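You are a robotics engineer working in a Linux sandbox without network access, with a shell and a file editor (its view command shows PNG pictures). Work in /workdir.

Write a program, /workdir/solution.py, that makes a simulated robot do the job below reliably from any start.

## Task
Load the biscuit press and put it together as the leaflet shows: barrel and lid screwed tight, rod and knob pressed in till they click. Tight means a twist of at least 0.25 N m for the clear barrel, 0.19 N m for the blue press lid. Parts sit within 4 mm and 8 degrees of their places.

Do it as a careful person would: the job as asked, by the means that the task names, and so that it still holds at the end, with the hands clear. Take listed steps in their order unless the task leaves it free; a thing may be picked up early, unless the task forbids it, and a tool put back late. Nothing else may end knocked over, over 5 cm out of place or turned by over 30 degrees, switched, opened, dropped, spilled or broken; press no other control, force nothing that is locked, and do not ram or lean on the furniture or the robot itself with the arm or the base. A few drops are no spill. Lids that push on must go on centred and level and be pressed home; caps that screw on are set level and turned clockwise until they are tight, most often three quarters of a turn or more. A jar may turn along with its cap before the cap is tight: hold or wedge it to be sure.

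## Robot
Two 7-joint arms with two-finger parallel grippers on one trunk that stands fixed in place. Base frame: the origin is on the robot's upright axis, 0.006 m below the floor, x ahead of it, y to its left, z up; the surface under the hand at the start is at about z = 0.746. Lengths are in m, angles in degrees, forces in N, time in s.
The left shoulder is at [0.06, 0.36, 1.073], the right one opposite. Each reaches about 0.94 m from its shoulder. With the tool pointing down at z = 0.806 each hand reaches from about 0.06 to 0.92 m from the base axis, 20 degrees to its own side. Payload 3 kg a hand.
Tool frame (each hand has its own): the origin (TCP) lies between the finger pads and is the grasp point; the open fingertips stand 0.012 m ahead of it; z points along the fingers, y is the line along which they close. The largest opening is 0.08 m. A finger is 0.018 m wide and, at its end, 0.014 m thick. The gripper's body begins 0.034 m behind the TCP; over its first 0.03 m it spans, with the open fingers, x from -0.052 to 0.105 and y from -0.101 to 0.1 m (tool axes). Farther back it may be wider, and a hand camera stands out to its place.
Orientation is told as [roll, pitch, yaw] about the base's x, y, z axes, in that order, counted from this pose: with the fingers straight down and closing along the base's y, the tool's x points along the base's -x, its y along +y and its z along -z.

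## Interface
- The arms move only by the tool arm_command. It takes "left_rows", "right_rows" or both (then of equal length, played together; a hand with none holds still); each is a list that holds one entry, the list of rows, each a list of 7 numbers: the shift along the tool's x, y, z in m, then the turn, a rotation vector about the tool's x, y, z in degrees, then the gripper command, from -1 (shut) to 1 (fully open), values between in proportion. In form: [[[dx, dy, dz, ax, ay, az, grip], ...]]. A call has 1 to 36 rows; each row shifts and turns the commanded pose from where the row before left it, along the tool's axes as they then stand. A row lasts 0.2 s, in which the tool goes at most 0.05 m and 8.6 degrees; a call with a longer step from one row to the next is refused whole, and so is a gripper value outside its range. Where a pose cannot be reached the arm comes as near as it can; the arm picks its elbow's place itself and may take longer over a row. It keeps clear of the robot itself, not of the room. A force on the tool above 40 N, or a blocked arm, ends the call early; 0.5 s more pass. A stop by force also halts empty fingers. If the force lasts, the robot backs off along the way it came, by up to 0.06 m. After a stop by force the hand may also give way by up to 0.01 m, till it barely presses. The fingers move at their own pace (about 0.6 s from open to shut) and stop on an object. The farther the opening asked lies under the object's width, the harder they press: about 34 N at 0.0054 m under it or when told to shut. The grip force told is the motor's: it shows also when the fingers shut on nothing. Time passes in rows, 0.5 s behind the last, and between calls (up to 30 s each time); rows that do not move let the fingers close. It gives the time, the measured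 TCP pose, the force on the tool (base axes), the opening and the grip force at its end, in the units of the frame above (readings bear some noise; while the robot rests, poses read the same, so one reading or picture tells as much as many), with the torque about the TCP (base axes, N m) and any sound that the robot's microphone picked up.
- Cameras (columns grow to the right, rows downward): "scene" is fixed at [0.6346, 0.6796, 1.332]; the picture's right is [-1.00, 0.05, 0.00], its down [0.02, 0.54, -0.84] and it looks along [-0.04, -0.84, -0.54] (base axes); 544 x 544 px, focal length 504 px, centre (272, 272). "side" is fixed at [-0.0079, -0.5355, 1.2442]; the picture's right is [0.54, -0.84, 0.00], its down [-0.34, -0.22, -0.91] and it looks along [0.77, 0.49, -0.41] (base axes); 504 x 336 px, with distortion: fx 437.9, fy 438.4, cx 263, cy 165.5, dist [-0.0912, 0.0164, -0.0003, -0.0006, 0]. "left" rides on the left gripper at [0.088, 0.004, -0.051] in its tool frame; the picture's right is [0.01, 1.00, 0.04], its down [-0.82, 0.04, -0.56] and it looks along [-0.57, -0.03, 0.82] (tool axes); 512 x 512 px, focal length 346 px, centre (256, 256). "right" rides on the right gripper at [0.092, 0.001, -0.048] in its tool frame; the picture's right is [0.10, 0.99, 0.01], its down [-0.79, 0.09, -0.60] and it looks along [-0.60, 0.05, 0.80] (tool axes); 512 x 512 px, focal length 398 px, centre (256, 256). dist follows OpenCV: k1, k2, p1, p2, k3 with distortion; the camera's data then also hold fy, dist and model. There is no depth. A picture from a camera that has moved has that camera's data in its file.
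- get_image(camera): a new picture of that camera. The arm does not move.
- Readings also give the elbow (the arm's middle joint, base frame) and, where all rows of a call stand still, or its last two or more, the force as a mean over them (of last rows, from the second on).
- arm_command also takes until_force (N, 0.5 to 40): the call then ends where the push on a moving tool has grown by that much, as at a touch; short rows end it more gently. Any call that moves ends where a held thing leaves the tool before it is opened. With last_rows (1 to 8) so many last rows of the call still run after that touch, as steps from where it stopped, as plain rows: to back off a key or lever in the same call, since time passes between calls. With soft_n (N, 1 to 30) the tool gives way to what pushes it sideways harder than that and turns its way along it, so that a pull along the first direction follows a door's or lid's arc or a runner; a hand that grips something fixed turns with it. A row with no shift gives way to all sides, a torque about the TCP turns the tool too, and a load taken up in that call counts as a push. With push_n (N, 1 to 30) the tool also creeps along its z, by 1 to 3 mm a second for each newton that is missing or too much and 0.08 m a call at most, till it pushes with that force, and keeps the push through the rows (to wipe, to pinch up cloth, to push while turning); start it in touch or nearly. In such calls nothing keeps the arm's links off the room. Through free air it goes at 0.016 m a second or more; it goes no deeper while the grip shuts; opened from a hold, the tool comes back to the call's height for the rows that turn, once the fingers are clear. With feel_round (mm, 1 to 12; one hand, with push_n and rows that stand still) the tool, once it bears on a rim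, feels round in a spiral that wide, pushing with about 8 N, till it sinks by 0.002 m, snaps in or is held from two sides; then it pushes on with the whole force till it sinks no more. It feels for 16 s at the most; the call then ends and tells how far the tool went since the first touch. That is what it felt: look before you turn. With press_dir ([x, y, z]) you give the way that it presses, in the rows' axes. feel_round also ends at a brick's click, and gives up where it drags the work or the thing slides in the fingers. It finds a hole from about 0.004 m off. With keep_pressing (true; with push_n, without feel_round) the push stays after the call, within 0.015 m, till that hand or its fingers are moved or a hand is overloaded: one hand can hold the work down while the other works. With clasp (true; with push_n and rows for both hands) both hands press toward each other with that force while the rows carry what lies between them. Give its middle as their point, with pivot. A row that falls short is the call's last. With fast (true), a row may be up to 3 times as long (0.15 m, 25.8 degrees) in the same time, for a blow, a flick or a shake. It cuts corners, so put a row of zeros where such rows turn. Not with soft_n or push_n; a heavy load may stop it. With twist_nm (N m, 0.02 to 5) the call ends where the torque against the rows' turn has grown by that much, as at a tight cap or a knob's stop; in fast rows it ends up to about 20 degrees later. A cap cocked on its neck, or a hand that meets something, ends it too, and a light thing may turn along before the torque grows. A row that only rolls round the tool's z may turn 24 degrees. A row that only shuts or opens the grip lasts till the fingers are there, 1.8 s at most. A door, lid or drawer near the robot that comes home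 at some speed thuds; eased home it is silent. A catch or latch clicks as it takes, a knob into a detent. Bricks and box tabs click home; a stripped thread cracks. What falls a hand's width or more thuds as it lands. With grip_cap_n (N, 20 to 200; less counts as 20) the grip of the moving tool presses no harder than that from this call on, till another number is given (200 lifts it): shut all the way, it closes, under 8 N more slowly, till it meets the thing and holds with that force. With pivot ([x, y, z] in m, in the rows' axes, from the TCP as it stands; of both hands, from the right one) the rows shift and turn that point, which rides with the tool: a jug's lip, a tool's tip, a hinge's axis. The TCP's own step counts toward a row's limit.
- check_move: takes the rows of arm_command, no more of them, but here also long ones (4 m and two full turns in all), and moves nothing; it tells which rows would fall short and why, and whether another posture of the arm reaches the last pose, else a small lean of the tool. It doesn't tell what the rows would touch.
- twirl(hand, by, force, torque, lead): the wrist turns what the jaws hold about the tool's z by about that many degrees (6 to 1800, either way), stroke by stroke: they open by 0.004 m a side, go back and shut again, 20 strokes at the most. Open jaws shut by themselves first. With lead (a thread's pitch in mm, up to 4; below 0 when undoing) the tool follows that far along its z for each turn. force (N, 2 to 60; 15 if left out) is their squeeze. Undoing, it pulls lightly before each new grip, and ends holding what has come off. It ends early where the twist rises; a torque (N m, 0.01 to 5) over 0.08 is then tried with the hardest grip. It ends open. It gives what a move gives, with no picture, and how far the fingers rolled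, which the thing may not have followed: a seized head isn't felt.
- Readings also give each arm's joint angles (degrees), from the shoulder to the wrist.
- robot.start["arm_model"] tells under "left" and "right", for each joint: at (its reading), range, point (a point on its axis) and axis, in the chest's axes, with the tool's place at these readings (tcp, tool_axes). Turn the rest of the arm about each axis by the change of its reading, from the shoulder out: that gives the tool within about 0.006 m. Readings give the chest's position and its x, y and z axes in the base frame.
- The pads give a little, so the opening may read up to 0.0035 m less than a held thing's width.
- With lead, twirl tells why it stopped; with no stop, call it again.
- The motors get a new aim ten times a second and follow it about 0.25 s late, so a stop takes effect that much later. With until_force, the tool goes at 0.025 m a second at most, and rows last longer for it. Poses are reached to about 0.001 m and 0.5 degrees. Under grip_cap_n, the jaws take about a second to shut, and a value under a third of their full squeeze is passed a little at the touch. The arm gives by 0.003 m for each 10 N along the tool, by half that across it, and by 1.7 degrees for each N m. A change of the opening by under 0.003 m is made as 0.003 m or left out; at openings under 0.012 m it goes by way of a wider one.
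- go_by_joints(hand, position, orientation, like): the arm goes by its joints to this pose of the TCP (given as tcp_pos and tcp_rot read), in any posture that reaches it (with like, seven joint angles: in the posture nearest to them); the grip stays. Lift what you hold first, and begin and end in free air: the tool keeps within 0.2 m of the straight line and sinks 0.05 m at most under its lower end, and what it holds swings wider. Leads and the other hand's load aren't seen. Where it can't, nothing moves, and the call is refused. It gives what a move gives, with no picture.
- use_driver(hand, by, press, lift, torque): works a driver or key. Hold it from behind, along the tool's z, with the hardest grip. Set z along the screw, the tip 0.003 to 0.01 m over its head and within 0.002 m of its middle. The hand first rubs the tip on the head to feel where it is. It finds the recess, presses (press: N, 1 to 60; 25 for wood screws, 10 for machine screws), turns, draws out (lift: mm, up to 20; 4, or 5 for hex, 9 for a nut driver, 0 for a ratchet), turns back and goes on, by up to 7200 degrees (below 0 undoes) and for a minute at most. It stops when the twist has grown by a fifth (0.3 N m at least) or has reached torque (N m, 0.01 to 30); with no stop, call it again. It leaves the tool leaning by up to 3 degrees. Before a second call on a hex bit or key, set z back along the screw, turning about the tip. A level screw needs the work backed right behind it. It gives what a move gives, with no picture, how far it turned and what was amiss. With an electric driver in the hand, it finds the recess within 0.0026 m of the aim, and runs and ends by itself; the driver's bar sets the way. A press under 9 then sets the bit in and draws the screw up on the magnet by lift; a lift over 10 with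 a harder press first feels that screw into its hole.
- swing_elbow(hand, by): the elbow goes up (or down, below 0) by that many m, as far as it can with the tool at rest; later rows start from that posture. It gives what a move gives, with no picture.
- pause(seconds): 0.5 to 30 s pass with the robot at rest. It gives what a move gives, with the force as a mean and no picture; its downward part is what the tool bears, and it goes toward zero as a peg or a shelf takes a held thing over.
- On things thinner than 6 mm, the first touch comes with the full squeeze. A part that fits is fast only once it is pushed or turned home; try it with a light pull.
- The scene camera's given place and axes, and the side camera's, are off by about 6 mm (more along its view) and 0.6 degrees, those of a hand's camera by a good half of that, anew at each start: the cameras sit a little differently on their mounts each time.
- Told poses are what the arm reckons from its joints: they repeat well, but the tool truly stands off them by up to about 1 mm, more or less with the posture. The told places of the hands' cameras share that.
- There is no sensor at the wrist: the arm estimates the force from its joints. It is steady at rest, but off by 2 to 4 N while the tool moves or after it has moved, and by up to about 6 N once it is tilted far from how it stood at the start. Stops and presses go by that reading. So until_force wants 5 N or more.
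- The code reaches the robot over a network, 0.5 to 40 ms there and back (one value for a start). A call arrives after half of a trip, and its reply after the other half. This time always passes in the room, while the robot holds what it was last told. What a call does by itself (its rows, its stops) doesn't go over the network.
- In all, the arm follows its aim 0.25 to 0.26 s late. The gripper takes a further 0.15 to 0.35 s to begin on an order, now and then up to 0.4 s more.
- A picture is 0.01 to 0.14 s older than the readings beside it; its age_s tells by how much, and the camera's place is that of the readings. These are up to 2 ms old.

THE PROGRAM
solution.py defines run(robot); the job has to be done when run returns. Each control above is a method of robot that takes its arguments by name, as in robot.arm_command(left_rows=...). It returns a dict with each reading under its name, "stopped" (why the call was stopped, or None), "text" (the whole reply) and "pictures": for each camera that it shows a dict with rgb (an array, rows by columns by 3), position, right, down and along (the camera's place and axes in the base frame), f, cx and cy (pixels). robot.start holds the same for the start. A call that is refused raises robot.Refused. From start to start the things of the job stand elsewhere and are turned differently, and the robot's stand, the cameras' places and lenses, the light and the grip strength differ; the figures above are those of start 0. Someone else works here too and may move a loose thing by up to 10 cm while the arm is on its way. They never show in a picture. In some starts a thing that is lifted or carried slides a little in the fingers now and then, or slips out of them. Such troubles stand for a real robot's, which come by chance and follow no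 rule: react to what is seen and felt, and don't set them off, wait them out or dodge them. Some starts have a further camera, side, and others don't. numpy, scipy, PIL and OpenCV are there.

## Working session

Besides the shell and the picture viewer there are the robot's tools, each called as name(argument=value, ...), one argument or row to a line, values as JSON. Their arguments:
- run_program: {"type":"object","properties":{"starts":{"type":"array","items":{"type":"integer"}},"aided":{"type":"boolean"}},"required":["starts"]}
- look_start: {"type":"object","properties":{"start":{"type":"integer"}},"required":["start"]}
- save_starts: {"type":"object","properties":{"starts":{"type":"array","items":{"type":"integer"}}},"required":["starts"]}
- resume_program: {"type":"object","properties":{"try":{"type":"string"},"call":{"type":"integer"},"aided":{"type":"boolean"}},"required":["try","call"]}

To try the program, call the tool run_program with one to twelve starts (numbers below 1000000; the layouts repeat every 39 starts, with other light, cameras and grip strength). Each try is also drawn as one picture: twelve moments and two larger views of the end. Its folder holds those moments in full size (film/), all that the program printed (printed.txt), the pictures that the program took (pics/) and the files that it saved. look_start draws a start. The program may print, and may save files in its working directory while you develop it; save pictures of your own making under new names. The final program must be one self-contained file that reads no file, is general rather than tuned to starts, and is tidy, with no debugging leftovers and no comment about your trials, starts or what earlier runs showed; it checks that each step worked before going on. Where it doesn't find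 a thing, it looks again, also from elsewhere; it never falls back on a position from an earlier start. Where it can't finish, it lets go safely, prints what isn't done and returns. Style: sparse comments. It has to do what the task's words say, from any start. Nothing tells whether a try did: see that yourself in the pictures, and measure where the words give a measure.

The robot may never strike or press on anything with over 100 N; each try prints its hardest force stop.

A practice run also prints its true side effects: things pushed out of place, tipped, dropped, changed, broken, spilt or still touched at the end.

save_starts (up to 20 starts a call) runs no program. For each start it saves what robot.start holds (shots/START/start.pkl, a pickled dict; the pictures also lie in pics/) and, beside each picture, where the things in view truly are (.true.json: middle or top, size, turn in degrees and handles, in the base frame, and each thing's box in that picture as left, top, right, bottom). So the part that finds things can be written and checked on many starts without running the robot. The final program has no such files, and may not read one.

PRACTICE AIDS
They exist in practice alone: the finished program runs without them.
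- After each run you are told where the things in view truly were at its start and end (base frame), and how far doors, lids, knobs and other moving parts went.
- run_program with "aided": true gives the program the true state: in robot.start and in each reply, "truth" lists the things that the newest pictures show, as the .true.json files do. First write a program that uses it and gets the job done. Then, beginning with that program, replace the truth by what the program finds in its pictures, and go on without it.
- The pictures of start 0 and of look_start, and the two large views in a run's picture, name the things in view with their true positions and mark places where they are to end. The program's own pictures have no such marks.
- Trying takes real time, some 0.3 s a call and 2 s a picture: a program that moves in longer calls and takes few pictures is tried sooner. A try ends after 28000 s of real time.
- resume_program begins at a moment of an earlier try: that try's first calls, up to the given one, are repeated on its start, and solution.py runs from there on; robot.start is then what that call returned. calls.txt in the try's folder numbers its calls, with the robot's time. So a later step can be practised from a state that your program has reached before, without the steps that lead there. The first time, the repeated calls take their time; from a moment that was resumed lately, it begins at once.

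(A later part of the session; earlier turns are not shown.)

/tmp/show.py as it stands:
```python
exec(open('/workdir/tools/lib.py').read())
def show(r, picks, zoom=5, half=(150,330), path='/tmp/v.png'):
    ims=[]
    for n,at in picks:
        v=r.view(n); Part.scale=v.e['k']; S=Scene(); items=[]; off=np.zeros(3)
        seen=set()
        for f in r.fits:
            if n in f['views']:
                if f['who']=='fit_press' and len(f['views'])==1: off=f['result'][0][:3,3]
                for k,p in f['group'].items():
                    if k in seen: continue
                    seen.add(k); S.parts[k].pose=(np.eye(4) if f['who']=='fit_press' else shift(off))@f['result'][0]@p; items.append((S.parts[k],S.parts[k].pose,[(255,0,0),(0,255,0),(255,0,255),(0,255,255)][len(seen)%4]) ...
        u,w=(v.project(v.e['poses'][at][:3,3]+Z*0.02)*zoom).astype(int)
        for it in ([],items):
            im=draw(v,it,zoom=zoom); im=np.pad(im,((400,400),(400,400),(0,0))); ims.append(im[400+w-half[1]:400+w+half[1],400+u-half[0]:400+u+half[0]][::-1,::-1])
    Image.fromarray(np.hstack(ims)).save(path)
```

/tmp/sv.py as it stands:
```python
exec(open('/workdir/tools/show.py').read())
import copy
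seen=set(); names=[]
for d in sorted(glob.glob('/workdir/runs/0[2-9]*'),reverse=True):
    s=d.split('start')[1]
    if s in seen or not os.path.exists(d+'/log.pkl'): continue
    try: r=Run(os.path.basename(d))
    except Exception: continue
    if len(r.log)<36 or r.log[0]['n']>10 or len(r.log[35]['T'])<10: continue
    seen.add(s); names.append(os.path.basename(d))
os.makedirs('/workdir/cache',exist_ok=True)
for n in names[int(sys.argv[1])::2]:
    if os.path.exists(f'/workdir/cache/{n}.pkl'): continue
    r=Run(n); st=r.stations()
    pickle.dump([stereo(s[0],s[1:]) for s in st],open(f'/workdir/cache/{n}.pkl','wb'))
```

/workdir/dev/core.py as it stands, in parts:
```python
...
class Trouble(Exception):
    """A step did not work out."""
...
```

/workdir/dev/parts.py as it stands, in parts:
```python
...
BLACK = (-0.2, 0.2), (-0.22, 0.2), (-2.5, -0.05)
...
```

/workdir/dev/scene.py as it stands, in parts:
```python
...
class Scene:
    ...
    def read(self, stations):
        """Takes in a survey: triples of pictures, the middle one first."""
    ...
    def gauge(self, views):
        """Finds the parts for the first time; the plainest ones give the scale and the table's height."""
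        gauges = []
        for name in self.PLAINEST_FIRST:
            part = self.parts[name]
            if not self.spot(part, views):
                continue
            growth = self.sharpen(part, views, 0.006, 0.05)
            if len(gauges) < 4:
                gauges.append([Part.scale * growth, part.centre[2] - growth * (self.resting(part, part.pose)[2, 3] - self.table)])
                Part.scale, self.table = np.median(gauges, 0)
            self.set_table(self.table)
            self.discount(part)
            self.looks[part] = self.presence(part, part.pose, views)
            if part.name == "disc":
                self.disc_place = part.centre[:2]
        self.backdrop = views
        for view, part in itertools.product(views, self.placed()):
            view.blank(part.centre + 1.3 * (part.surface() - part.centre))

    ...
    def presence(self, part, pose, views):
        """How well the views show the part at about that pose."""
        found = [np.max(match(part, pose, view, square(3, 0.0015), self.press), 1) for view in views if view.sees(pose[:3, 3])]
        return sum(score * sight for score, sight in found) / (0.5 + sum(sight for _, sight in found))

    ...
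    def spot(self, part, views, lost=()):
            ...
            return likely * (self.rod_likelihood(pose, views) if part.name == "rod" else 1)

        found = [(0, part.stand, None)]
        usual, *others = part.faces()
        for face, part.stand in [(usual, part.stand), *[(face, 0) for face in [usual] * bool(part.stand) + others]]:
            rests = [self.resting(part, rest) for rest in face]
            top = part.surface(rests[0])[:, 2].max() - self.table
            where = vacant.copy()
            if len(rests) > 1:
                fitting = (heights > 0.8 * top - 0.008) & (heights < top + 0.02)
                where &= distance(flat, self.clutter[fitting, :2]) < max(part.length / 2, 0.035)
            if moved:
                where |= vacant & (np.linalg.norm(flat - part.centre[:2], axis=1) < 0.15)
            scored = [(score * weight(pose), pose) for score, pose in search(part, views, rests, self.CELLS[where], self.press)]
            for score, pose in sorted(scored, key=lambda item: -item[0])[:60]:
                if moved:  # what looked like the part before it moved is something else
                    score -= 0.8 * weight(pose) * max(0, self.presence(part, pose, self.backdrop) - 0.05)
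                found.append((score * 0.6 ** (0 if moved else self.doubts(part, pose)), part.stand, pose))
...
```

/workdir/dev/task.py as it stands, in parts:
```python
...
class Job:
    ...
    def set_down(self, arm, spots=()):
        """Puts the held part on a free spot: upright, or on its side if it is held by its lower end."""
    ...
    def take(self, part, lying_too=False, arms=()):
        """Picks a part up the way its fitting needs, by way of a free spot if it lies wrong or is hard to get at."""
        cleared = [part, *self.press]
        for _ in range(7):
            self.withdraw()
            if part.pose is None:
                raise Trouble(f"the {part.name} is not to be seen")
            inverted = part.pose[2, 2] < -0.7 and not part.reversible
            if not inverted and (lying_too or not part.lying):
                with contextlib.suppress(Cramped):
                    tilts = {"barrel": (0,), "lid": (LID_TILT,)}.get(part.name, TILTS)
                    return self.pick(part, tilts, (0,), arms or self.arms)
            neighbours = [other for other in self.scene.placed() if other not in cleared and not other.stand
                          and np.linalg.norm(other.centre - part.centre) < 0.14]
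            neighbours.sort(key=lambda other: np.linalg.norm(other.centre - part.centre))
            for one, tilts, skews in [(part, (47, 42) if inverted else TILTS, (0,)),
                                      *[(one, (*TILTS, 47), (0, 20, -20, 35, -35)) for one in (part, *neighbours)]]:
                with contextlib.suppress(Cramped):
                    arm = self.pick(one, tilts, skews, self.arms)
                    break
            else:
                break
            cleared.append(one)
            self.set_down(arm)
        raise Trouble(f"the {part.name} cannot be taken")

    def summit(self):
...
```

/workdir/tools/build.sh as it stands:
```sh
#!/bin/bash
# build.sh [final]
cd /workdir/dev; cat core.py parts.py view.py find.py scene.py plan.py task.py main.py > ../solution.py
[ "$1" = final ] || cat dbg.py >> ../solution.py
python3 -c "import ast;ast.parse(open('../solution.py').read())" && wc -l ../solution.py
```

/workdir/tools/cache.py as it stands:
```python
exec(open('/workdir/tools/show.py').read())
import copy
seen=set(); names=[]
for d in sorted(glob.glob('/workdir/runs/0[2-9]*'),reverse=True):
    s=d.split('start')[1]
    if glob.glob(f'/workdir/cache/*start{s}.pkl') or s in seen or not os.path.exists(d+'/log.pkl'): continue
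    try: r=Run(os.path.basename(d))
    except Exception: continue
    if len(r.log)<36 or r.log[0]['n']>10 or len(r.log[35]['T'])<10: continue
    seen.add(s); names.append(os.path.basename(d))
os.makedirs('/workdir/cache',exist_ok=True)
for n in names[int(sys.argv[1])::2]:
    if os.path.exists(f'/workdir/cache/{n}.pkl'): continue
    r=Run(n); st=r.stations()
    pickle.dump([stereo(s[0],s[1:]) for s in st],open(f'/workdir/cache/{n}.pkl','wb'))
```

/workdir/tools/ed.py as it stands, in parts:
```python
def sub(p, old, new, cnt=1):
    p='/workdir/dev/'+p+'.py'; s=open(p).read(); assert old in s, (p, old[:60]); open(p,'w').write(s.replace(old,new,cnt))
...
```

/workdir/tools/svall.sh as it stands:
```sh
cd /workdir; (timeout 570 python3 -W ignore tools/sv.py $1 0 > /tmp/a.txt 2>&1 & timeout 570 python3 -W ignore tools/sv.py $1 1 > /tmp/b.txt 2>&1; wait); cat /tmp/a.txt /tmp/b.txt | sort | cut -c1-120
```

```bash
cd /workdir && cat dev/core.py dev/plan.py
```

```text
"""Loads and assembles the biscuit press with two arms, guided by the hand cameras."""
import collections
import contextlib
import functools
import itertools

import cv2
import numpy as np
from scipy import ndimage
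from scipy.spatial import cKDTree
from scipy.spatial.transform import Rotation

X, Y, Z = np.eye(3)
OPEN = 0.08
TABLE = 0.746


class Trouble(Exception):
    """A step did not work out."""


class Cramped(Trouble):
    """The hand has no room or no reach for a move."""


class Slipped(Trouble):
    """A part has left the fingers."""


# Poses are 4 x 4 matrices in the base frame; angles are in degrees.

def unit(v):
    return v / np.maximum(np.linalg.norm(v, axis=-1, keepdims=True), 1e-12)


def shift(v):
    pose = np.eye(4)
    pose[:3, 3] = v
    return pose


def turn(vector, about=(0, 0, 0)):
    pose = np.eye(4)
    pose[:3, :3] = cv2.Rodrigues(np.radians(np.array(vector, float)))[0]
    pose[:3, 3] = about - pose[:3, :3] @ about
    return pose


def apply(pose, points):
    return points @ pose[:3, :3].T + pose[:3, 3]


def between(a, b):
    """Shift and rotation vector that lead from pose a to pose b, in a's axes."""
    step = np.linalg.solve(a, b)
    return step[:3, 3], Rotation.from_matrix(step[:3, :3]).as_rotvec(degrees=True)


def tool_pose(point, yaw=0, tilt=0):
    """Fingers down and closing level. A positive tilt raises the camera's side."""
    return shift(point) @ turn(Z * yaw) @ turn(Y * (180 + tilt))


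def raised(pose, height):
    return shift(Z * height) @ pose


def backed(tool, length):
    return tool @ shift(-Z * length)


def heading(vector):
    return np.degrees(np.arctan2(vector[1], vector[0]))


def subdivide(start, goals, step, swing):
    path = []
    for goal in goals:
        travel = goal[:3, 3] - start[:3, 3]
        spin = between(start, goal)[1]
        count = int(max(np.linalg.norm(travel) / step, np.linalg.norm(spin) / swing) - 1e-6) + 1
        path += [shift(travel * i / count) @ start @ turn(spin * i / count) for i in range(1, count + 1)]
        start = goal
    return path


class Chain:
    """Kinematics of one arm, for many postures at once."""

    REST = np.array([0, 0, 0, 120, 0, 60, -45.0])

    def __init__(self, model, start):
        chest = shift(start["chest position"])
        chest[:3, :3] = np.transpose(start["chest axes"])
        tool = shift(model["tcp"])
        tool[:3, :3] = np.transpose(model["tool_axes"])
        self.tool = chest @ tool
        self.points = apply(chest, np.array(model["point"]))
        self.axes = unit(np.array(model["axis"]) @ chest[:3, :3].T)
        self.at = np.array(model["at"])
        self.low, self.high = np.transpose(model["range"]) + [[8], [-8]]
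        self.low[3], self.low[4], self.high[4] = 42, -125, 125  # elbow not quite stretched, wrist not flipped

    def forward(self, joints):
        pose = np.tile(np.eye(4), (len(joints), 1, 1))
        points, axes = [], []
        for point, axis, angle in zip(self.points, self.axes, np.radians(joints - self.at).T):
            points.append(pose[:, :3, :3] @ point + pose[:, :3, 3])
            axes.append(pose[:, :3, :3] @ axis)
            link = np.tile(np.eye(4), (len(joints), 1, 1))
            link[:, :3, :3] = Rotation.from_rotvec(angle[:, None] * axis).as_matrix()
            link[:, :3, 3] = point - link[:, :3, :3] @ point
            pose = pose @ link
        return pose @ self.tool, np.stack(points, 1), np.stack(axes, 1)

    def solve(self, goals, rounds=36):
        """Joint angles for each goal, and by how much they miss it."""
        goals = np.reshape(goals, (-1, 4, 4))
        joints = np.tile(self.REST, (len(goals), 1))
        for i in range(rounds):
            tool, points, axes = self.forward(joints)
            spin = Rotation.from_matrix(goals[:, :3, :3] @ tool[:, :3, :3].transpose(0, 2, 1)).as_rotvec()
            error = np.hstack([goals[:, :3, 3] - tool[:, :3, 3], 0.2 * spin])
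            rates = np.concatenate([np.cross(axes, tool[:, None, :3, 3] - points), 0.2 * axes], 2)
            jacobian = rates.transpose(0, 2, 1)
            relax = np.radians(self.REST - joints)[..., None] * (0.15 if i < rounds - 6 else 0)
            relax[:, 6] = 0
            step = relax + rates @ np.linalg.solve(jacobian @ rates + 2e-4 * np.eye(6),
                                                   error[..., None] - jacobian @ relax)
            step = np.degrees(step[..., 0])
            joints += step / np.maximum(1, np.abs(step).max(1, keepdims=True) / 20)
            joints[:, :6] = np.clip(joints[:, :6], self.low[:6], self.high[:6])
        joints[:, 6] = (joints[:, 6] - self.REST[6] + 180) % 360 - 180 + self.REST[6]
        overwound = np.abs(joints[:, 6] - joints[:, 6].clip(self.low[6], self.high[6]))
        return joints, np.linalg.norm(error, axis=1) + 0.0012 * overwound


class Arm:
    def __init__(self, rig, side):
        self.rig, self.side = rig, side
        self.sign = 1 if side == "left" else -1
        self.chain = Chain(rig.reply["arm_model"][side], rig.reply)
        self.aim = self.pose
        self.opening = OPEN
        self.load = {}  # held parts, with their poses in the tool frame
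        picture = rig.reply["pictures"][side]
        self.eye = apply(np.linalg.inv(self.pose), np.array(picture["position"]))
        along = picture["along"] @ self.pose[:3, :3]
        self.pitch = np.degrees(np.arctan2(-along[0], along[2]))
        self.mount_error, self.mount_slack = np.zeros(6), (0.003, 0.35)

    def reading(self, name):
        return np.array(self.rig.reply[f"{self.side}_{name}"])

    @property
    def pose(self):
        roll, pitch, yaw = self.reading("tcp_rot")
        return shift(self.reading("tcp_pos")) @ turn(Z * yaw) @ turn(Y * pitch) @ turn(X * roll) @ turn(Y * 180)

    @property
    def width(self):
        return float(self.reading("gripper_width"))

    @property
    def other(self):
        return next(arm for arm in self.rig.arms if arm is not self)

    def squeeze(self):
        """The grip force, read a few times over, as a light one flickers."""
        forces = []
        for _ in range(3):
            self.play([self.aim] * 2)
            forces.append(self.reading("finger_force"))
        return np.median(forces)

    def gripping(self):
        return self.squeeze() > 0.4 and self.width > 0.002

    def check_load(self):
        if self.load and not self.gripping():
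            raise Slipped(f"the {list(self.load)[-1].name} slipped out of the fingers")

    def play(self, poses, **options):
        grip = float(min(1, 2 * self.opening / OPEN - 1))
        rows = [[*np.concatenate(between(a, b)).tolist(), grip] for a, b in zip([self.aim, *poses], poses)]
        self.aim = poses[-1]
        return self.rig.command(**{f"{self.side}_rows": [rows]}, **options)

    def follow(self, path, **options):
        """Plays one row per pose; returns False if the arm stopped early."""
        alarms = 0
        while path:
            piece, path = path[:36], path[36:]
            if self.play(piece, **options):
                continue
            alarms += 1  # a light grip on a soft part gives false ones
            if "left the tool" not in str(self.rig.reply["stopped"]) or alarms > 12:
                return False
            self.check_load()
            left = [np.linalg.norm(np.hstack(between(self.aim, pose)) * np.repeat([300, 1], 3)) for pose in piece]
            path = subdivide(self.aim, piece[np.argmin(left):], 0.045, 8.5) + path
        return True

    def move(self, *goals, step=0.045, swing=8.4, **options):
        return self.follow(subdivide(self.aim, goals, step, swing), **options)

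    def nudge(self, vector, **options):
        return self.move(shift(vector) @ self.aim, **options)

    def trim(self, goal, **options):
        """Moves by what the readings show to be left, which takes out the arm's lag."""
        self.aim = self.pose
        return self.move(goal, **options)

    def lower(self, goal):
        """Goes gently down to the goal; returns False if the tool comes to bear on something first."""
        while not self.trim(goal, step=0.002, until_force=5) and self.pose[2, 3] > goal[2, 3] + 0.0015:
            level = self.pose[2, 3]
            self.nudge(-Z * 0.003, step=0.001)  # the force reading alone gives false alarms
            if level - self.pose[2, 3] < 0.0013:
                self.nudge(Z * 0.003)
                return False
        return True

    def feel_in(self):
        """Presses down and circles until the held part sinks onto the one below."""
        self.follow([self.aim] * 10, push_n=8, feel_round=5, press_dir=(-self.pose[2, :3]).tolist())
        self.aim = self.pose

    def jaws(self, opening):
        self.opening = min(opening, OPEN)
        return self.follow([self.aim])

    def view(self):
        self.follow([self.aim])  # a picture is older than its pose, so the arm has to be at rest
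        picture = self.rig.robot.get_image(camera=self.side)["pictures"][self.side]
        return View(picture, self.pose, self.width, self.mount_error)


class Rig:
    def __init__(self, robot):
        self.robot, self.reply = robot, robot.start
        self.clicks = 0
        self.arms = [Arm(self, "left"), Arm(self, "right")]

    def command(self, **arguments):
        self.reply = self.robot.arm_command(**arguments)
        self.clicks += any(word in str(self.reply.get("heard")) for word in ("snap", "click"))
        cut = self.reply["stopped"] or any("out of reach" in key for key in self.reply)
        for arm in self.arms:
            for part, grip in arm.load.items():
                part.pose = arm.pose @ grip
            if cut:
                arm.aim = arm.pose
        return not cut


# Opposite corners of boxes round the hand (tool frame) and round its camera (from the lens).
BODY = np.array([[[-21, -104, -100], [21, 104, -34]], [[-53, -16, -80], [0, 16, -43]], [[0, -12, -102], [90, 12, -62]],
                 [[-25, -100, -145], [25, 100, -100]], [[-50, -50, -290], [50, 50, -97]]]) / 1000
CAMERA = np.array([[[-15, -17, -35], [5, 17, 6]], [[5, -17, -35], [22, 17, -4]]]) / 1000
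AMPLE = 0.025


def body_boxes(arm):
    return np.concatenate([BODY, CAMERA + arm.eye])


def hand_points(arm):
    grids = [np.meshgrid(*[np.linspace(a, b, int((b - a) / 0.02) + 2) for a, b in zip(low, high)])
             for low, high in np.concatenate([finger_boxes(arm.width), body_boxes(arm)])]
    return apply(arm.pose, np.concatenate([np.stack(grid, -1).reshape(-1, 3) for grid in grids]))


def lowest(boxes, tool):
    return (boxes * tool[2, :3]).min(1).sum(1).min() + tool[2, 3]


class Planner:
    """Picks poses and paths that the arms reach and that keep them off the things on the table."""

    def __init__(self, scene):
        self.scene = scene

    def room(self, arm, tools, width, skip=(), alone=False, stretch=0.0006):
        """The clearance at each tool pose, up to AMPLE; negative where it collides or is out of reach, and the postures."""
        tools = np.reshape(tools, (-1, 4, 4))
        joints, miss = arm.chain.solve(tools)
        points = np.concatenate([self.scene.obstacles([*skip, *arm.load]), hand_points(arm.other)[:0 if alone else None]])
        boxes = np.concatenate([finger_boxes(width), body_boxes(arm)])
        spare = np.where(np.arange(len(boxes)) < 4, 0.0015, 0.005)
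        middles, halves = boxes.mean(1), np.diff(boxes, axis=1)[:, 0] / 2
        links = arm.chain.forward(joints)[1]
        forearm = np.linspace(links[:, 5], links[:, 3], 8)
        result = cKDTree(points).query(forearm, distance_upper_bound=0.1)[0].min(0) - 0.07
        result = np.where(miss < stretch, np.minimum(result, AMPLE), -1)
        for part, grip in arm.load.items():
            result = np.minimum(result, (part.surface(grip) @ tools[:, 2, :3].T).min(0) + tools[:, 2, 3] - self.scene.level + 0.004)
        for i in np.flatnonzero(result > 0):
            local = (points - tools[i, :3, 3]) @ tools[i, :3, :3]
            local = local[(np.abs(local - [0.03, 0, -0.1]) < [0.115, 0.13, 0.22]).all(1)]
            gaps = np.linalg.norm((np.abs(local[:, None] - middles) - halves).clip(0), axis=2) - spare
            result[i] = min(gaps.min(initial=result[i]), lowest(body_boxes(arm), tools[i]) - self.scene.level - 0.004,
                            *[part.gaps(local, grip).min(initial=1) for part, grip in arm.load.items()])
        return result, joints

    def rank(self, options, width, skip=(), alone=False):
        """The feasible options (cost, arm, poses), best first, weighing cost against clearance and against turning the hand."""
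        ranked = []
        for arm in {option[1] for option in options}:
            own = [option for option in options if option[1] is arm]
            rooms, joints = self.room(arm, [poses for _, _, poses in own], width, skip, alone)
            strains = (np.abs(joints[:, 4:] - [0, 90, -45]) - [45, 80, 125]).clip(0) @ [0.3, 0.6, 0.5]
            for (cost, _, poses), room, strain in zip(own, rooms.reshape(len(own), -1).min(1), strains.reshape(len(own), -1).max(1)):
                if room > 0:
                    turning = np.linalg.norm(between(arm.pose, poses[0])[1])
                    crossing = max(0, -arm.sign * poses[0][1, 3])
                    ranked.append((cost + strain + 0.3 / (room + 0.003) + 0.03 * turning + 100 * crossing, arm, poses))
        if not ranked:
            raise Cramped("there is no room for the hand")
        return [option[1:] for option in sorted(ranked, key=lambda option: option[0])]

    def go(self, options, width, skip=(), alone=False):
        """Travels to the first pose of the best option that there is a way to; empty fingers take that width."""
        for arm, poses in self.rank(options, width, skip, alone)[:12]:
            with contextlib.suppress(Cramped):
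                self.travel(arm, poses[0], None if arm.load else width)
                return arm, poses
        raise Cramped("there is no free way for the hand")

    def route(self, arm, goal, height, straight, inward):
        """A path by way of that height, maybe drawing in first. The hand turns as its joints would, so it never winds up."""
        start = arm.pose
        ends = [raised(pose, max(0, height - pose[2, 3])) for pose in (start, goal)]
        outward = [(pose[:3, 3] - arm.chain.points[1]) * [1, 1, 0] for pose in ends]
        drawn = [shift(-unit(way) * np.clip(np.linalg.norm(way) - 0.55, 0, inward)) @ pose for way, pose in zip(outward, ends)]
        joints, miss = arm.chain.solve(drawn + ends)
        reached = np.where((miss < 0.002)[:, None, None], drawn + ends, arm.chain.forward(joints)[0])
        count = 7 if np.linalg.norm(between(start, goal)[1]) > 15 else 2
        stops = arm.chain.forward(np.linspace(*joints[:2], count))[0]
        stops[[0, -1]] = reached[:2]
        if straight:
            stops[:, :3, 3] = np.linspace(stops[0, :3, 3], stops[-1, :3, 3], count)
        first = [reached[2], reached[2]] if height > start[2, 3] else []
        last = [reached[3], reached[3]] if height > goal[2, 3] else []
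        stops = stops if inward else stops[1:-1]
        return subdivide(start, [*first, *stops, *last, goal], 0.02 if arm.load else 0.04, 8.4)

    def travel(self, arm, goal, opening=None):
        """Moves through free air, as low as is safe."""
        if opening is not None:
            arm.opening = min(opening, OPEN)
        way = goal[:3, 3] - arm.pose[:3, 3]
        if arm.load and way[2] > 0.04 and np.hypot(*way[:2]) > 0.16:  # a load is carried low and lifted late
            with contextlib.suppress(Cramped):
                self.travel(arm, shift(-0.12 * unit(way * [1, 1, 0]) + Z * (0.005 - way[2])) @ goal)
        width = max(arm.width, arm.opening)
        best = (-1, None)
        low, top = sorted((arm.pose[2, 3], goal[2, 3]))
        heights = [0, *np.arange(low + 0.06, top - 0.03, 0.07)[:2], *(top + np.array([0, 0.04, 0.09, 0.15, 0.22, 0.3]))]
        for straight, inward, height in itertools.product((True, False), (0, 0.15), heights):
            path = self.route(arm, goal, height, straight, inward)
            rooms = self.room(arm, [arm.pose, *subdivide(arm.pose, path, 0.014, 8.5)], width, stretch=0.008)[0]
            wanted = min(0.024 if arm.load else 0.015, 0.8 * rooms[0], 0.8 * rooms[-1])
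            first = np.argmax(rooms > 0)
            best = max(best, (rooms[min(first, 3):].min(), path), key=lambda item: item[0])
            if best[0] >= max(wanted, 1e-6 if rooms[0] > 0 else 0.005):
                break
        if best[0] <= 0:
            raise Cramped("there is no free way for the hand")
        arm.aim = arm.pose
        if not arm.follow(best[1]):
            raise (Trouble if "force" in str(arm.rig.reply["stopped"]) else Cramped)(f"the {arm.side} arm stopped on its way")

    def station(self, arm, x, y, lean):
        """The tool pose that puts the camera high over a place on the arm's side, leaning ahead."""
        tool = tool_pose((0, 0, 0), 0, arm.pitch - lean)
        return shift([x, y * arm.sign, TABLE + 0.425] - tool[:3, :3] @ arm.eye) @ tool

    def watch(self, arm, point, bearing):
        """Puts the camera where it sees the point from the side, from about that bearing."""
        things = self.scene.obstacles([*self.scene.press, *arm.other.load])
        options = []
        for swing, reach, slope in itertools.product(range(-24, 25, 12), (0.215, 0.245, 0.28, 0.32), (13, 20, 26, 33)):
            eye = point + reach * (circle(bearing + swing) + Z * np.tan(np.radians(slope)))
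            tool = tool_pose((0, 0, 0), bearing + swing + 180, slope + arm.pitch - 85)
            hidden = distance(np.linspace(point, eye, 20)[6:], things).min() < 0.025
            options.append((abs(swing) + 300 * reach + 2 * abs(slope - 26) + 60 * hidden, arm, [shift(eye - tool[:3, :3] @ arm.eye) @ tool]))
        self.go(options, OPEN)

    def park(self, arm):
        goal = self.station(arm, 0.36, 0.43, 12)
        if np.linalg.norm(between(arm.pose, goal)[0]) > 0.03:
            self.travel(arm, goal)
```

```bash
cd /workdir && cat dev/find.py dev/parts.py; cat tools/ed.py; cat tools/sv.py
```

```text
Fit = collections.namedtuple("Fit", "motion growth mount score worst")


def edges(part, pose, view, spacing, cover):
    points, tangents = part.outline(pose, view.position, spacing)
    shown = np.ones(len(points), bool)
    for other in cover:
        if other is not part and other.colour is not CLEAR:
            shown &= ~other.hides(points, view.position, other.pose)
    return points[shown], view.normals(points[shown], tangents[shown])


def match(part, pose, view, offsets, cover=(), spacing=5):
    """How well the picture shows the part at each offset from the pose, and how much of it is in sight there."""
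    points, normals = edges(part, pose, view, spacing, cover)
    if len(points) < 6:
        return np.zeros((2, len(offsets)))
    moves = np.float32(view.project(pose[:3, 3] + offsets) - view.project(pose[:3, 3]))[:, None]
    pixels = moves + np.float32(view.project(points))
    u, v = np.float32(normals.T)
    free = sample(view.free, pixels)
    grain = sample(view.grain, pixels)
    score = (free * (grain[..., 0] * (u * u - v * v) + grain[..., 1] * 2 * u * v)).sum(1) / (free.sum(1) + 2)
    pixels = moves + np.float32(view.project(part.patch(pose)))
    tint = np.maximum(view.likeness(part.colour, pixels), 0.5 - sample(view.free, pixels)).mean(1)
    return score.clip(0) * np.minimum(1, tint / 0.6), np.clip(2 * free.mean(1) - 0.6, 0, 1)


def square(count, step):
    line = np.arange(-count, count + 1) * step
    return np.stack(np.meshgrid(line, line, [0]), -1).reshape(-1, 3)


def search(part, views, rests, cells, cover=()):
    """Scores and poses, best first, of the part in any of its resting poses near any of the cells."""
    middle = rests[0][:3, 3]
    seen = np.array([view.sees(cells + middle) for view in views])
    alike = np.array([np.max([view.likeness(part.colour, view.project(cells + point))
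                              for point in (part.patch(rests[0])[::3] if len(rests) == 1 else [middle])], 0) for view in views])
    likely = (seen * alike).sum(0) > 0.6 * seen.sum(0)
    offsets = square(8, 0.0025)
    found = []
    for tile in np.unique(np.round(cells[likely] / 0.035), axis=0) * 0.035:
        near = sorted((view for view in views if view.sees(tile + middle + offsets[::36]).mean() > 0.3),
                      key=lambda view: np.linalg.norm(view.position - tile - middle))[:4]
        for rest in rests * bool(near):
            total, weight = 0, 0.5
            for view in near:
                score, sight = match(part, shift(tile) @ rest, view, offsets, cover)
                total += sight * (0.8 * cv2.dilate(score.reshape(17, 17), np.ones((3, 3))).ravel() + 0.2 * score)
                weight += sight
                if (total / weight).max() < 0.14 and weight.min() > 1.4:
                    break
            found.append(((total / weight).max(), shift(tile + offsets[(total / weight).argmax()]) @ rest))
    return sorted(found, key=lambda item: -item[0])


def agreement(items, views, offsets, cover=(), spacing=5):
    """How well all the views show the items, which are parts with their poses, at each offset."""
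    score, sight = np.stack([match(*item, view, offsets, cover, spacing) for item in items for view in views], 1)
    return (score * sight).sum(0) / (sight.sum(0) + 0.3)


def settle(part, views, pose, rise, cover=()):
    """The best score within a few mm of the pose, and the pose that has it."""
    offsets = np.concatenate([square(7, 0.0005) + Z * height for height in np.arange(-rise, rise + 1e-6, 0.00075)])
    scores = agreement([(part, pose)], views, offsets, cover, 2.5) * (1 - 18 * np.linalg.norm(offsets, axis=1))
    return scores.max(), shift(offsets[scores.argmax()]) @ pose


def nearest_edges(view, pixels, normals, reach):
    """How far along each normal the picture's edge lies, and how clear it is."""
    steps = np.arange(-reach - 2, reach + 2.1, 0.5)
    across = pixels[:, None] + steps[:, None] * normals[:, None]
    along = normals[:, None, ::-1] * [1, -1]
    profile = sum(sample(view.image, across + along * side) for side in (-2, -1, 0, 1, 2)) / 5
    slope = np.linalg.norm(ndimage.gaussian_filter1d(profile, 1.3, axis=1, order=1, mode="nearest"), axis=2)
    before, at, after = slope[:, :-2], slope[:, 1:-1], slope[:, 2:]
    clarity = at ** 2 / (at ** 2 + 3 ** 2 + 0.1 * at.max(1, keepdims=True) ** 2) * (at >= before) * (at > after)
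    clarity *= (sample(view.free, across[:, 1:-1]) > 0.99) & (sample(view.free, pixels[:, None]) > 0.99)
    pick = np.arange(len(pixels)), (clarity * np.exp(-(steps[1:-1] / reach) ** 2)).argmax(1)
    distance = steps[1:-1][pick[1]] + 0.5 * vertex(-before[pick], -at[pick], -after[pick])
    return distance, clarity[pick]


def fit(group, views, freedom, slack=(0, 0), axes=np.eye(3), cover=(), roam=0.006):
    """Draws a rigid group of parts onto the edges in the views.

    freedom is the expected spread of its shift and turn in the given axes and of its scale, slack that of the mounts.
    Returns the motion of the group, its change of scale, the change of the last view's mount, and how well it matches,
    on the whole and at worst."""
    mounts = [id(view.error) for view in views]
    slots = [slice(7 + 6 * mounts.index(mount), 13 + 6 * mounts.index(mount)) for mount in mounts]
    spread = np.concatenate([freedom, *[np.repeat(slack, 3)] * len(views)])
    centre = group[-1].centre
    state = np.zeros(len(spread))

    def update():
        for view, slot in zip(views, slots):
            view.mount(view.error + state[slot])
        motion = shift(axes @ state[:3]) @ turn(axes @ state[3:6], centre)
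        grow = shift(centre) @ np.diag([*[1 + state[6]] * 3, 1]) @ shift(-centre)
        return motion, [(part, motion @ grow @ part.pose) for part in group]

    motion, posed = update()
    for reach in [0, 5] * bool(roam) + [3, 2, 2]:
        rows, gaps, weights = [], [], []
        for view, slot in zip(views, slots):
            if not reach:
                step = 1.3 * np.linalg.norm(view.position - centre) / view.focal
                offsets = square(int(roam / step) + 1, step) @ view.axes
                jump = offsets[sum(np.prod(match(*item, view, offsets, cover), 0) for item in posed).argmax()]
            for part, pose in posed:
                points, normals = edges(part, pose, view, 1.5, cover)
                pixels = view.project(points)
                if reach:
                    gap, clarity = nearest_edges(view, pixels, normals, reach)
                else:
                    gap, clarity = (normals * (view.project(points + jump) - pixels)).sum(1), view.sees(points)
                sight, lever = points - view.position, points - centre
                rate = view.focal * normals @ view.axes[:2] - np.outer((normals * (pixels - view.centre)).sum(1), view.axes[2])
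                rate /= np.maximum(sight @ view.axes[2], 0.005)[:, None]
                row = np.zeros((len(points), len(state)))
                row[:, :7] = np.column_stack([rate @ axes, np.radians(np.cross(lever, rate)) @ axes, (lever * rate).sum(1)])
                row[:, slot] = -np.hstack([rate @ view.tool[:3, :3], np.radians(np.cross(sight, rate)) @ view.tool[:3, :3]])
                rows.append(row * spread)
                gaps.append(gap + row @ state)
                weights.append(clarity)
        rows, gaps, weights = map(np.concatenate, (rows, gaps, weights))
        solution = state / np.maximum(spread, 1e-9)
        for width in np.geomspace(reach, 0.5, 7) if reach else (100, 30, 10):
            trust = rows.T * weights / (1 + ((gaps - rows @ solution) / width) ** 2) ** 2
            solution = np.linalg.solve(trust @ rows + (2 if reach else 100) * np.eye(len(state)), trust @ gaps)
        state = solution * spread
        motion, posed = update()
    score, sight = np.hstack([match(*item, view, np.zeros((1, 3)), cover) for view in views for item in posed])
    for view in views:
        view.mount(view.error)
    return Fit(motion, state[6], state[slots[-1]], score @ sight / (sight.sum() + 0.1), score[sight > 0.3].min(initial=1))


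# Colour classes: ranges of log(red / green), log(blue / green) and log(brightness / the picture's median).
GREY = (-0.2, 0.2), (-0.25, 0.2), (-0.9, 1.5)
CLEAR = (-0.15, 0.18), (-0.22, 0.15), (-0.6, 0.7)
WHITE = (-0.16, 0.18), (-0.28, 0.15), (-0.15, 1.5)
BLACK = (-0.2, 0.2), (-0.22, 0.2), (-2.5, -0.05)
GOLD = (-0.08, 0.55), (-2.2, -0.25), (-1.4, 1.5)
TAN = (0, 0.45), (-1.3, -0.25), (-0.7, 1.2)
RED = (0.45, 2.2), (-1.2, 0.35), (-1.8, 0.8)
BLUE = (-1.2, -0.08), (0.15, 1), (-1.4, 1)
MIRROR = (-0.2, 0.45), (-0.7, 0.2), (-1, 1.5)

# Nominal shapes in mm, as tubes (inner radius, outer radius, bottom, top); one common scale is measured.
SHAPES = {
    "foot": dict(tubes=[(24.3, 28.65, 12.5, 25), (20, 28.65, 0, 12.5)], colour=GREY),
    "disc": dict(tubes=[(0, 23.45, 0, 2.8)], colour=GOLD, stand=31),
    "barrel": dict(tubes=[(21, 23, 0, 100), (0, 23.8, 0.5, 9), (0, 23.8, 91, 99.5)], colour=CLEAR),
    "dough": dict(tubes=[(0, 19.3, 0, 79.5)], colour=TAN),
    "piston": dict(tubes=[(0, 20.1, 0, 10), (6.3, 10.4, 10, 28)], colour=WHITE),
    "rod": dict(tubes=[(0, 5.9, 0, 65.5), (0, 3.75, 65.5, 92)], colour=MIRROR, stand=4),
    "lid": dict(tubes=[(6.5, 27.8, 21.8, 25.8), (0, 28.7, 0, 21.8)], colour=BLUE),
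    "collar": dict(tubes=[(6.5, 11.65, 0, 17.8)], colour=RED),
    "handle": dict(tubes=[(4.5, 10.7, 0, 15.8)], colour=BLACK, bar=(41.7, 8, 7)),
    "knob": dict(tubes=[(0, 11.65, 0, 18.7)], colour=BLUE),
}


class Part:
    """A part of the press. Its pose is that of its middle, with z along its axis."""

    scale = 1.0

    def __init__(self, name, tubes, colour, stand=0, bar=None):
        self.name, self.colour, self.stand, self.bar = name, colour, stand, bar
        self.tubes = np.array(tubes, float)
        self.tubes[:, 2:] -= self.tubes[:, 3].max() / 2
        self.reversible = name in ("disc", "barrel", "dough", "collar", "handle")
        self.pose = None

    @property
    def centre(self):
        return self.pose[:3, 3].copy()

    @property
    def length(self):
        return mm(2 * self.tubes[:, 3].max())

    @property
    def radius(self):
        return mm(self.tubes[:, 1].max())

    @property
    def lying(self):
        return abs(self.pose[2, 2]) < 0.7

    @property
    def directed(self):
        """Whether it matters how the part is turned on the table."""
        return self.lying or bool(self.bar)

    def faces(self):
        """For each face that the part can rest on, the usual one first, the ways it may be turned."""
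        yaws = [turn(Z * yaw) for yaw in range(0, 180 if self.reversible else 360, 10)]
        upright, lying = yaws if self.bar else yaws[:1], [yaw @ turn(X * 90) for yaw in yaws]
        faces = [lying, upright] if self.name == "barrel" else [upright, lying]
        return faces + [[turn(X * 180)]] * (not self.reversible)

    def holds(self, local, margin):
        """Which points (nominal mm, in the part's frame) lie in the part grown by the margin."""
        spread, height = np.hypot(local[..., 0], local[..., 1]), local[..., 2]
        inside = (np.abs(local) < np.add(self.bar, margin)).all(-1) if self.bar else False
        for inner, outer, bottom, top in self.tubes + np.array([-1, 1, -1, 1]) * margin:
            inside = inside | (spread > inner) & (spread < outer) & (height > bottom) & (height < top)
        return inside

    def gaps(self, points, pose):
        """How far the points lie outside the part's bounds."""
        x, y, z = np.abs(apply(np.linalg.inv(pose), points)).T
        spread = np.hypot((x - mm(self.bar[0] - 7)).clip(0) if self.bar else x, y)
        return np.hypot((spread - self.radius).clip(0), (z - self.length / 2).clip(0))

    def hides(self, points, eye, pose, margin=-0.25):
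        local, eye = (apply(np.linalg.inv(pose), p) / mm(1) for p in (points, eye))
        steps = np.linspace(0.8, 10, 40)[:, None, None] ** 2
        return self.holds(local + unit(eye - local) * steps, margin).any(0)

    def outline(self, pose, eye, spacing):
        """Points and directions of the edges that show from the eye."""
        toward = apply(np.linalg.inv(pose), eye) / mm(1)
        points, tangents = [], []

        def line(a, b):
            count = max(2, int(np.linalg.norm(b - a) / spacing))
            points.append(np.linspace(a, b, 2 * count + 1)[1::2])
            tangents.append(np.tile(unit(b - a), (count, 1)))

        for inner, outer, bottom, top in self.tubes:
            for radius in filter(None, (inner, outer)):
                spokes = circle(np.linspace(0, 360, max(12, int(6.3 * radius / spacing)), endpoint=False))
                points += [radius * spokes + Z * bottom, radius * spokes + Z * top]
                tangents += [np.cross(Z, spokes)] * 2
            spread = np.hypot(*toward[:2])
            for radius in (outer, inner * (self.colour is CLEAR)):
                if 0 < radius < spread:
                    for side in circle(heading(toward) + np.degrees(np.arccos(radius / spread)) * np.array([-1, 1])):
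                        line(radius * side + Z * bottom, radius * side + Z * top)
        if self.bar:
            box = corners(np.negative(self.bar), self.bar)
            for a, b in itertools.combinations(box, 2):
                if (a != b).sum() == 1:
                    line(a, b)
        points, tangents = apply(pose, mm(np.concatenate(points))), np.concatenate(tangents) @ pose[:3, :3].T
        shown = np.linalg.norm(np.cross(tangents, unit(eye - points)), axis=1) > 0.3
        if self.colour is not CLEAR:
            shown &= ~self.hides(points, eye, pose)
        return points[shown], tangents[shown]

    def surface(self, pose=None):
        """Points spread over the outside."""
        points = [corners(np.negative(self.bar), self.bar) * [share, 1, 1] for share in np.linspace(0.3, 1, 5) if self.bar]
        for _, outer, bottom, top in self.tubes:
            rim = outer * circle(np.linspace(0, 360, int(outer) + 4, endpoint=False))
            points += [rim + Z * height for height in np.linspace(bottom, top, int((top - bottom) / 9) + 2)]
        return apply(self.pose if pose is None else pose, mm(np.concatenate(points)))

    def bulk(self):
        """Points spread over the outside and through the inside."""
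        return np.concatenate([self.surface(), (self.surface() + self.centre) / 2])

    def patch(self, pose):
        """Points that show the part's colour."""
        inner, outer, bottom, top = self.tubes[0]
        if self.bar or abs(pose[2, 2]) < 0.7:
            return apply(pose, mm(np.linspace(-0.7, 0.7, 12)[:, None] * (X * self.bar[0] if self.bar else Z * -bottom)))
        height = (top + bottom) / 2 + np.sign(pose[2, 2]) * max(0, (top - bottom) / 2 - 3)
        return apply(pose, mm(circle(np.arange(0, 360, 30)) * max(0.7 * outer, (inner + outer) / 2) + Z * height))


def mm(nominal):
    return nominal * Part.scale / 1000


def circle(angles):
    angles = np.radians(angles)
    return np.stack([np.cos(angles), np.sin(angles), 0 * angles], -1)



def sub(p, old, new, cnt=1):
    p='/workdir/dev/'+p+'.py'; s=open(p).read(); assert old in s, (p, old[:60]); open(p,'w').write(s.replace(old,new,cnt))
def span(p, a, b, new):
    p='/workdir/dev/'+p+'.py'; s=open(p).read(); i=s.index(a); j=s.index(b,i) if b else len(s); open(p,'w').write(s[:i]+new+s[j:])
"""First surveys of logged runs, with cached stereo: sv.py PART[,PART] [half]"""
exec(open('/workdir/tools/show.py').read())
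want=sys.argv[1].split(','); files=sorted(glob.glob('/workdir/cache/*.pkl'))
if len(sys.argv)>2: files=files[int(sys.argv[2])::2] if len(sys.argv[2])==1 else [f for f in files if sys.argv[2] in f]
_spot=Scene.spot
def spot(s,part,views,lost=()):
    ok=_spot(s,part,views,lost); t=T[part.name]; c=np.array(t['centre'])
    good=max([x[0] for x in s.found if x[2] is not None and np.linalg.norm(x[2][:3,3]-c)<0.012],default=0); bad=max([x[0] for x in s.found if x[2] is not None and np.linalg.norm(x[2][:3,3]-c)>0.025],default=0)
    wrong=not ok or np.linalg.norm(part.centre-c)>0.012
    if part.name in want or wrong: out.append('%s%s %.2f/%.2f'%('WRONG '*int(wrong),part.name,good,bad)+' '+F(max([x for x in s.found if x[0]==bad],key=lambda x:x[0])[2][:3,3]-c,d=0)*int(bad>0.7*good))
    return ok
Scene.spot=spot
for f in files:
    n=os.path.basename(f)[:-4]; r=Run(n); scans=iter(pickle.load(open(f,'rb'))); stereo=lambda *a: next(scans); Part.scale=1.0; T=r.log[35]['T']; out=[]
    S=Scene(); S.read(r.stations()); high=S.clutter[(S.clutter[:,2]>0.09)]
    lone=sum(cKDTree(high).query_ball_point(high,0.04,return_length=True)<25) if len(high) else 0
    print(n,*out,'looks %.2f'%S.looks[S.parts['rod']],flush=True)
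```

```bash
cd /workdir && cp -r dev dev_bak9 && cat > /tmp/e.py <<'EOF'
exec(open('/workdir/tools/ed.py').read())
sub('scene','''            if len(rests) > 1:
                fitting''','''            if len(rests) > 1 and part.colour is not BLACK:  # plain black gives no depth
                fitting''')
sub('scene','self.looks[part] = self.presence(part, part.pose, views)','self.looks[part] = max(0.22, self.presence(part, part.pose, views))')
sub('task','''            self.set_down(arm)
        raise Trouble(f"the {part.name} cannot be taken")''','''            self.set_down(arm)
        self.scene.mistakes[part].append(part.centre)
        raise Trouble(f"the {part.name} cannot be taken")''')
EOF
python /tmp/e.py && tools/build.sh && ls cache | wc -l && (python tools/cache.py 0 & python tools/cache.py 1; wait) | tail -3; ls cache | wc -l; time bash tools/svall.sh handle 2>&1 | cut -c1-90 | column -c 200 | tail -40
```

```text
1904 ../solution.py
21
21bash: column: command not found

real	8m41.152s
user	14m48.417s
sys	0m0.792s
```

```bash
cd /workdir && cat tools/svall.sh; cat tools/cache.py; ls cache; ls /tmp/sv* 2>/dev/null; cat /tmp/sv0* /tmp/sv1* 2>/dev/null | cut -c1-110
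```

```text
cd /workdir; (timeout 570 python3 -W ignore tools/sv.py $1 0 > /tmp/a.txt 2>&1 & timeout 570 python3 -W ignore tools/sv.py $1 1 > /tmp/b.txt 2>&1; wait); cat /tmp/a.txt /tmp/b.txt | sort | cut -c1-120
exec(open('/workdir/tools/show.py').read())
import copy
seen=set(); names=[]
for d in sorted(glob.glob('/workdir/runs/0[2-9]*'),reverse=True):
    s=d.split('start')[1]
    if glob.glob(f'/workdir/cache/*start{s}.pkl') or s in seen or not os.path.exists(d+'/log.pkl'): continue
    try: r=Run(os.path.basename(d))
    except Exception: continue
    if len(r.log)<36 or r.log[0]['n']>10 or len(r.log[35]['T'])<10: continue
    seen.add(s); names.append(os.path.basename(d))
os.makedirs('/workdir/cache',exist_ok=True)
for n in names[int(sys.argv[1])::2]:
    if os.path.exists(f'/workdir/cache/{n}.pkl'): continue
    r=Run(n); st=r.stations()
    pickle.dump([stereo(s[0],s[1:]) for s in st],open(f'/workdir/cache/{n}.pkl','wb'))
028_start133.pkl
031_start124.pkl
031_start137.pkl
032_start121.pkl
033_start140.pkl
033_start141.pkl
043_start139.pkl
043_start142.pkl
044_start138.pkl
044_start143.pkl
044_start146.pkl
044_start147.pkl
044_start148.pkl
044_start149.pkl
046_start150.pkl
046_start151.pkl
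046_start152.pkl
047_start153.pkl
047_start154.pkl
047_start155.pkl
047_start156.pkl
/tmp/sv.py
```

```bash
cd /workdir && cat /tmp/a.txt /tmp/b.txt | sort | cut -c1-120
```

```text
028_start133 handle 0.51/0.28  looks 0.29
031_start124 handle 0.41/0.37 [-265 394 0] looks 0.33
031_start137 handle 0.43/0.30  looks 0.34
032_start121 handle 0.56/0.32  looks 0.34
033_start140 handle 0.56/0.33  looks 0.28
033_start141 handle 0.45/0.28  looks 0.31
043_start139 handle 0.55/0.30  looks 0.31
043_start142 handle 0.51/0.32  looks 0.35
044_start138 handle 0.44/0.32 [460 -367 -3] looks 0.32
044_start143 handle 0.54/0.35  looks 0.30
044_start146 handle 0.49/0.32  looks 0.25
044_start147 handle 0.53/0.33  looks 0.31
044_start148 handle 0.50/0.28  looks 0.36
044_start149 handle 0.46/0.32  looks 0.37
046_start150 handle 0.52/0.33  looks 0.29
046_start151 handle 0.56/0.36  looks 0.36
046_start152 handle 0.46/0.30  looks 0.33
047_start153 handle 0.50/0.30  looks 0.41
047_start154 handle 0.50/0.33  looks 0.35
047_start155 handle 0.56/0.34  looks 0.39
047_start156 handle 0.55/0.34  looks 0.37
```

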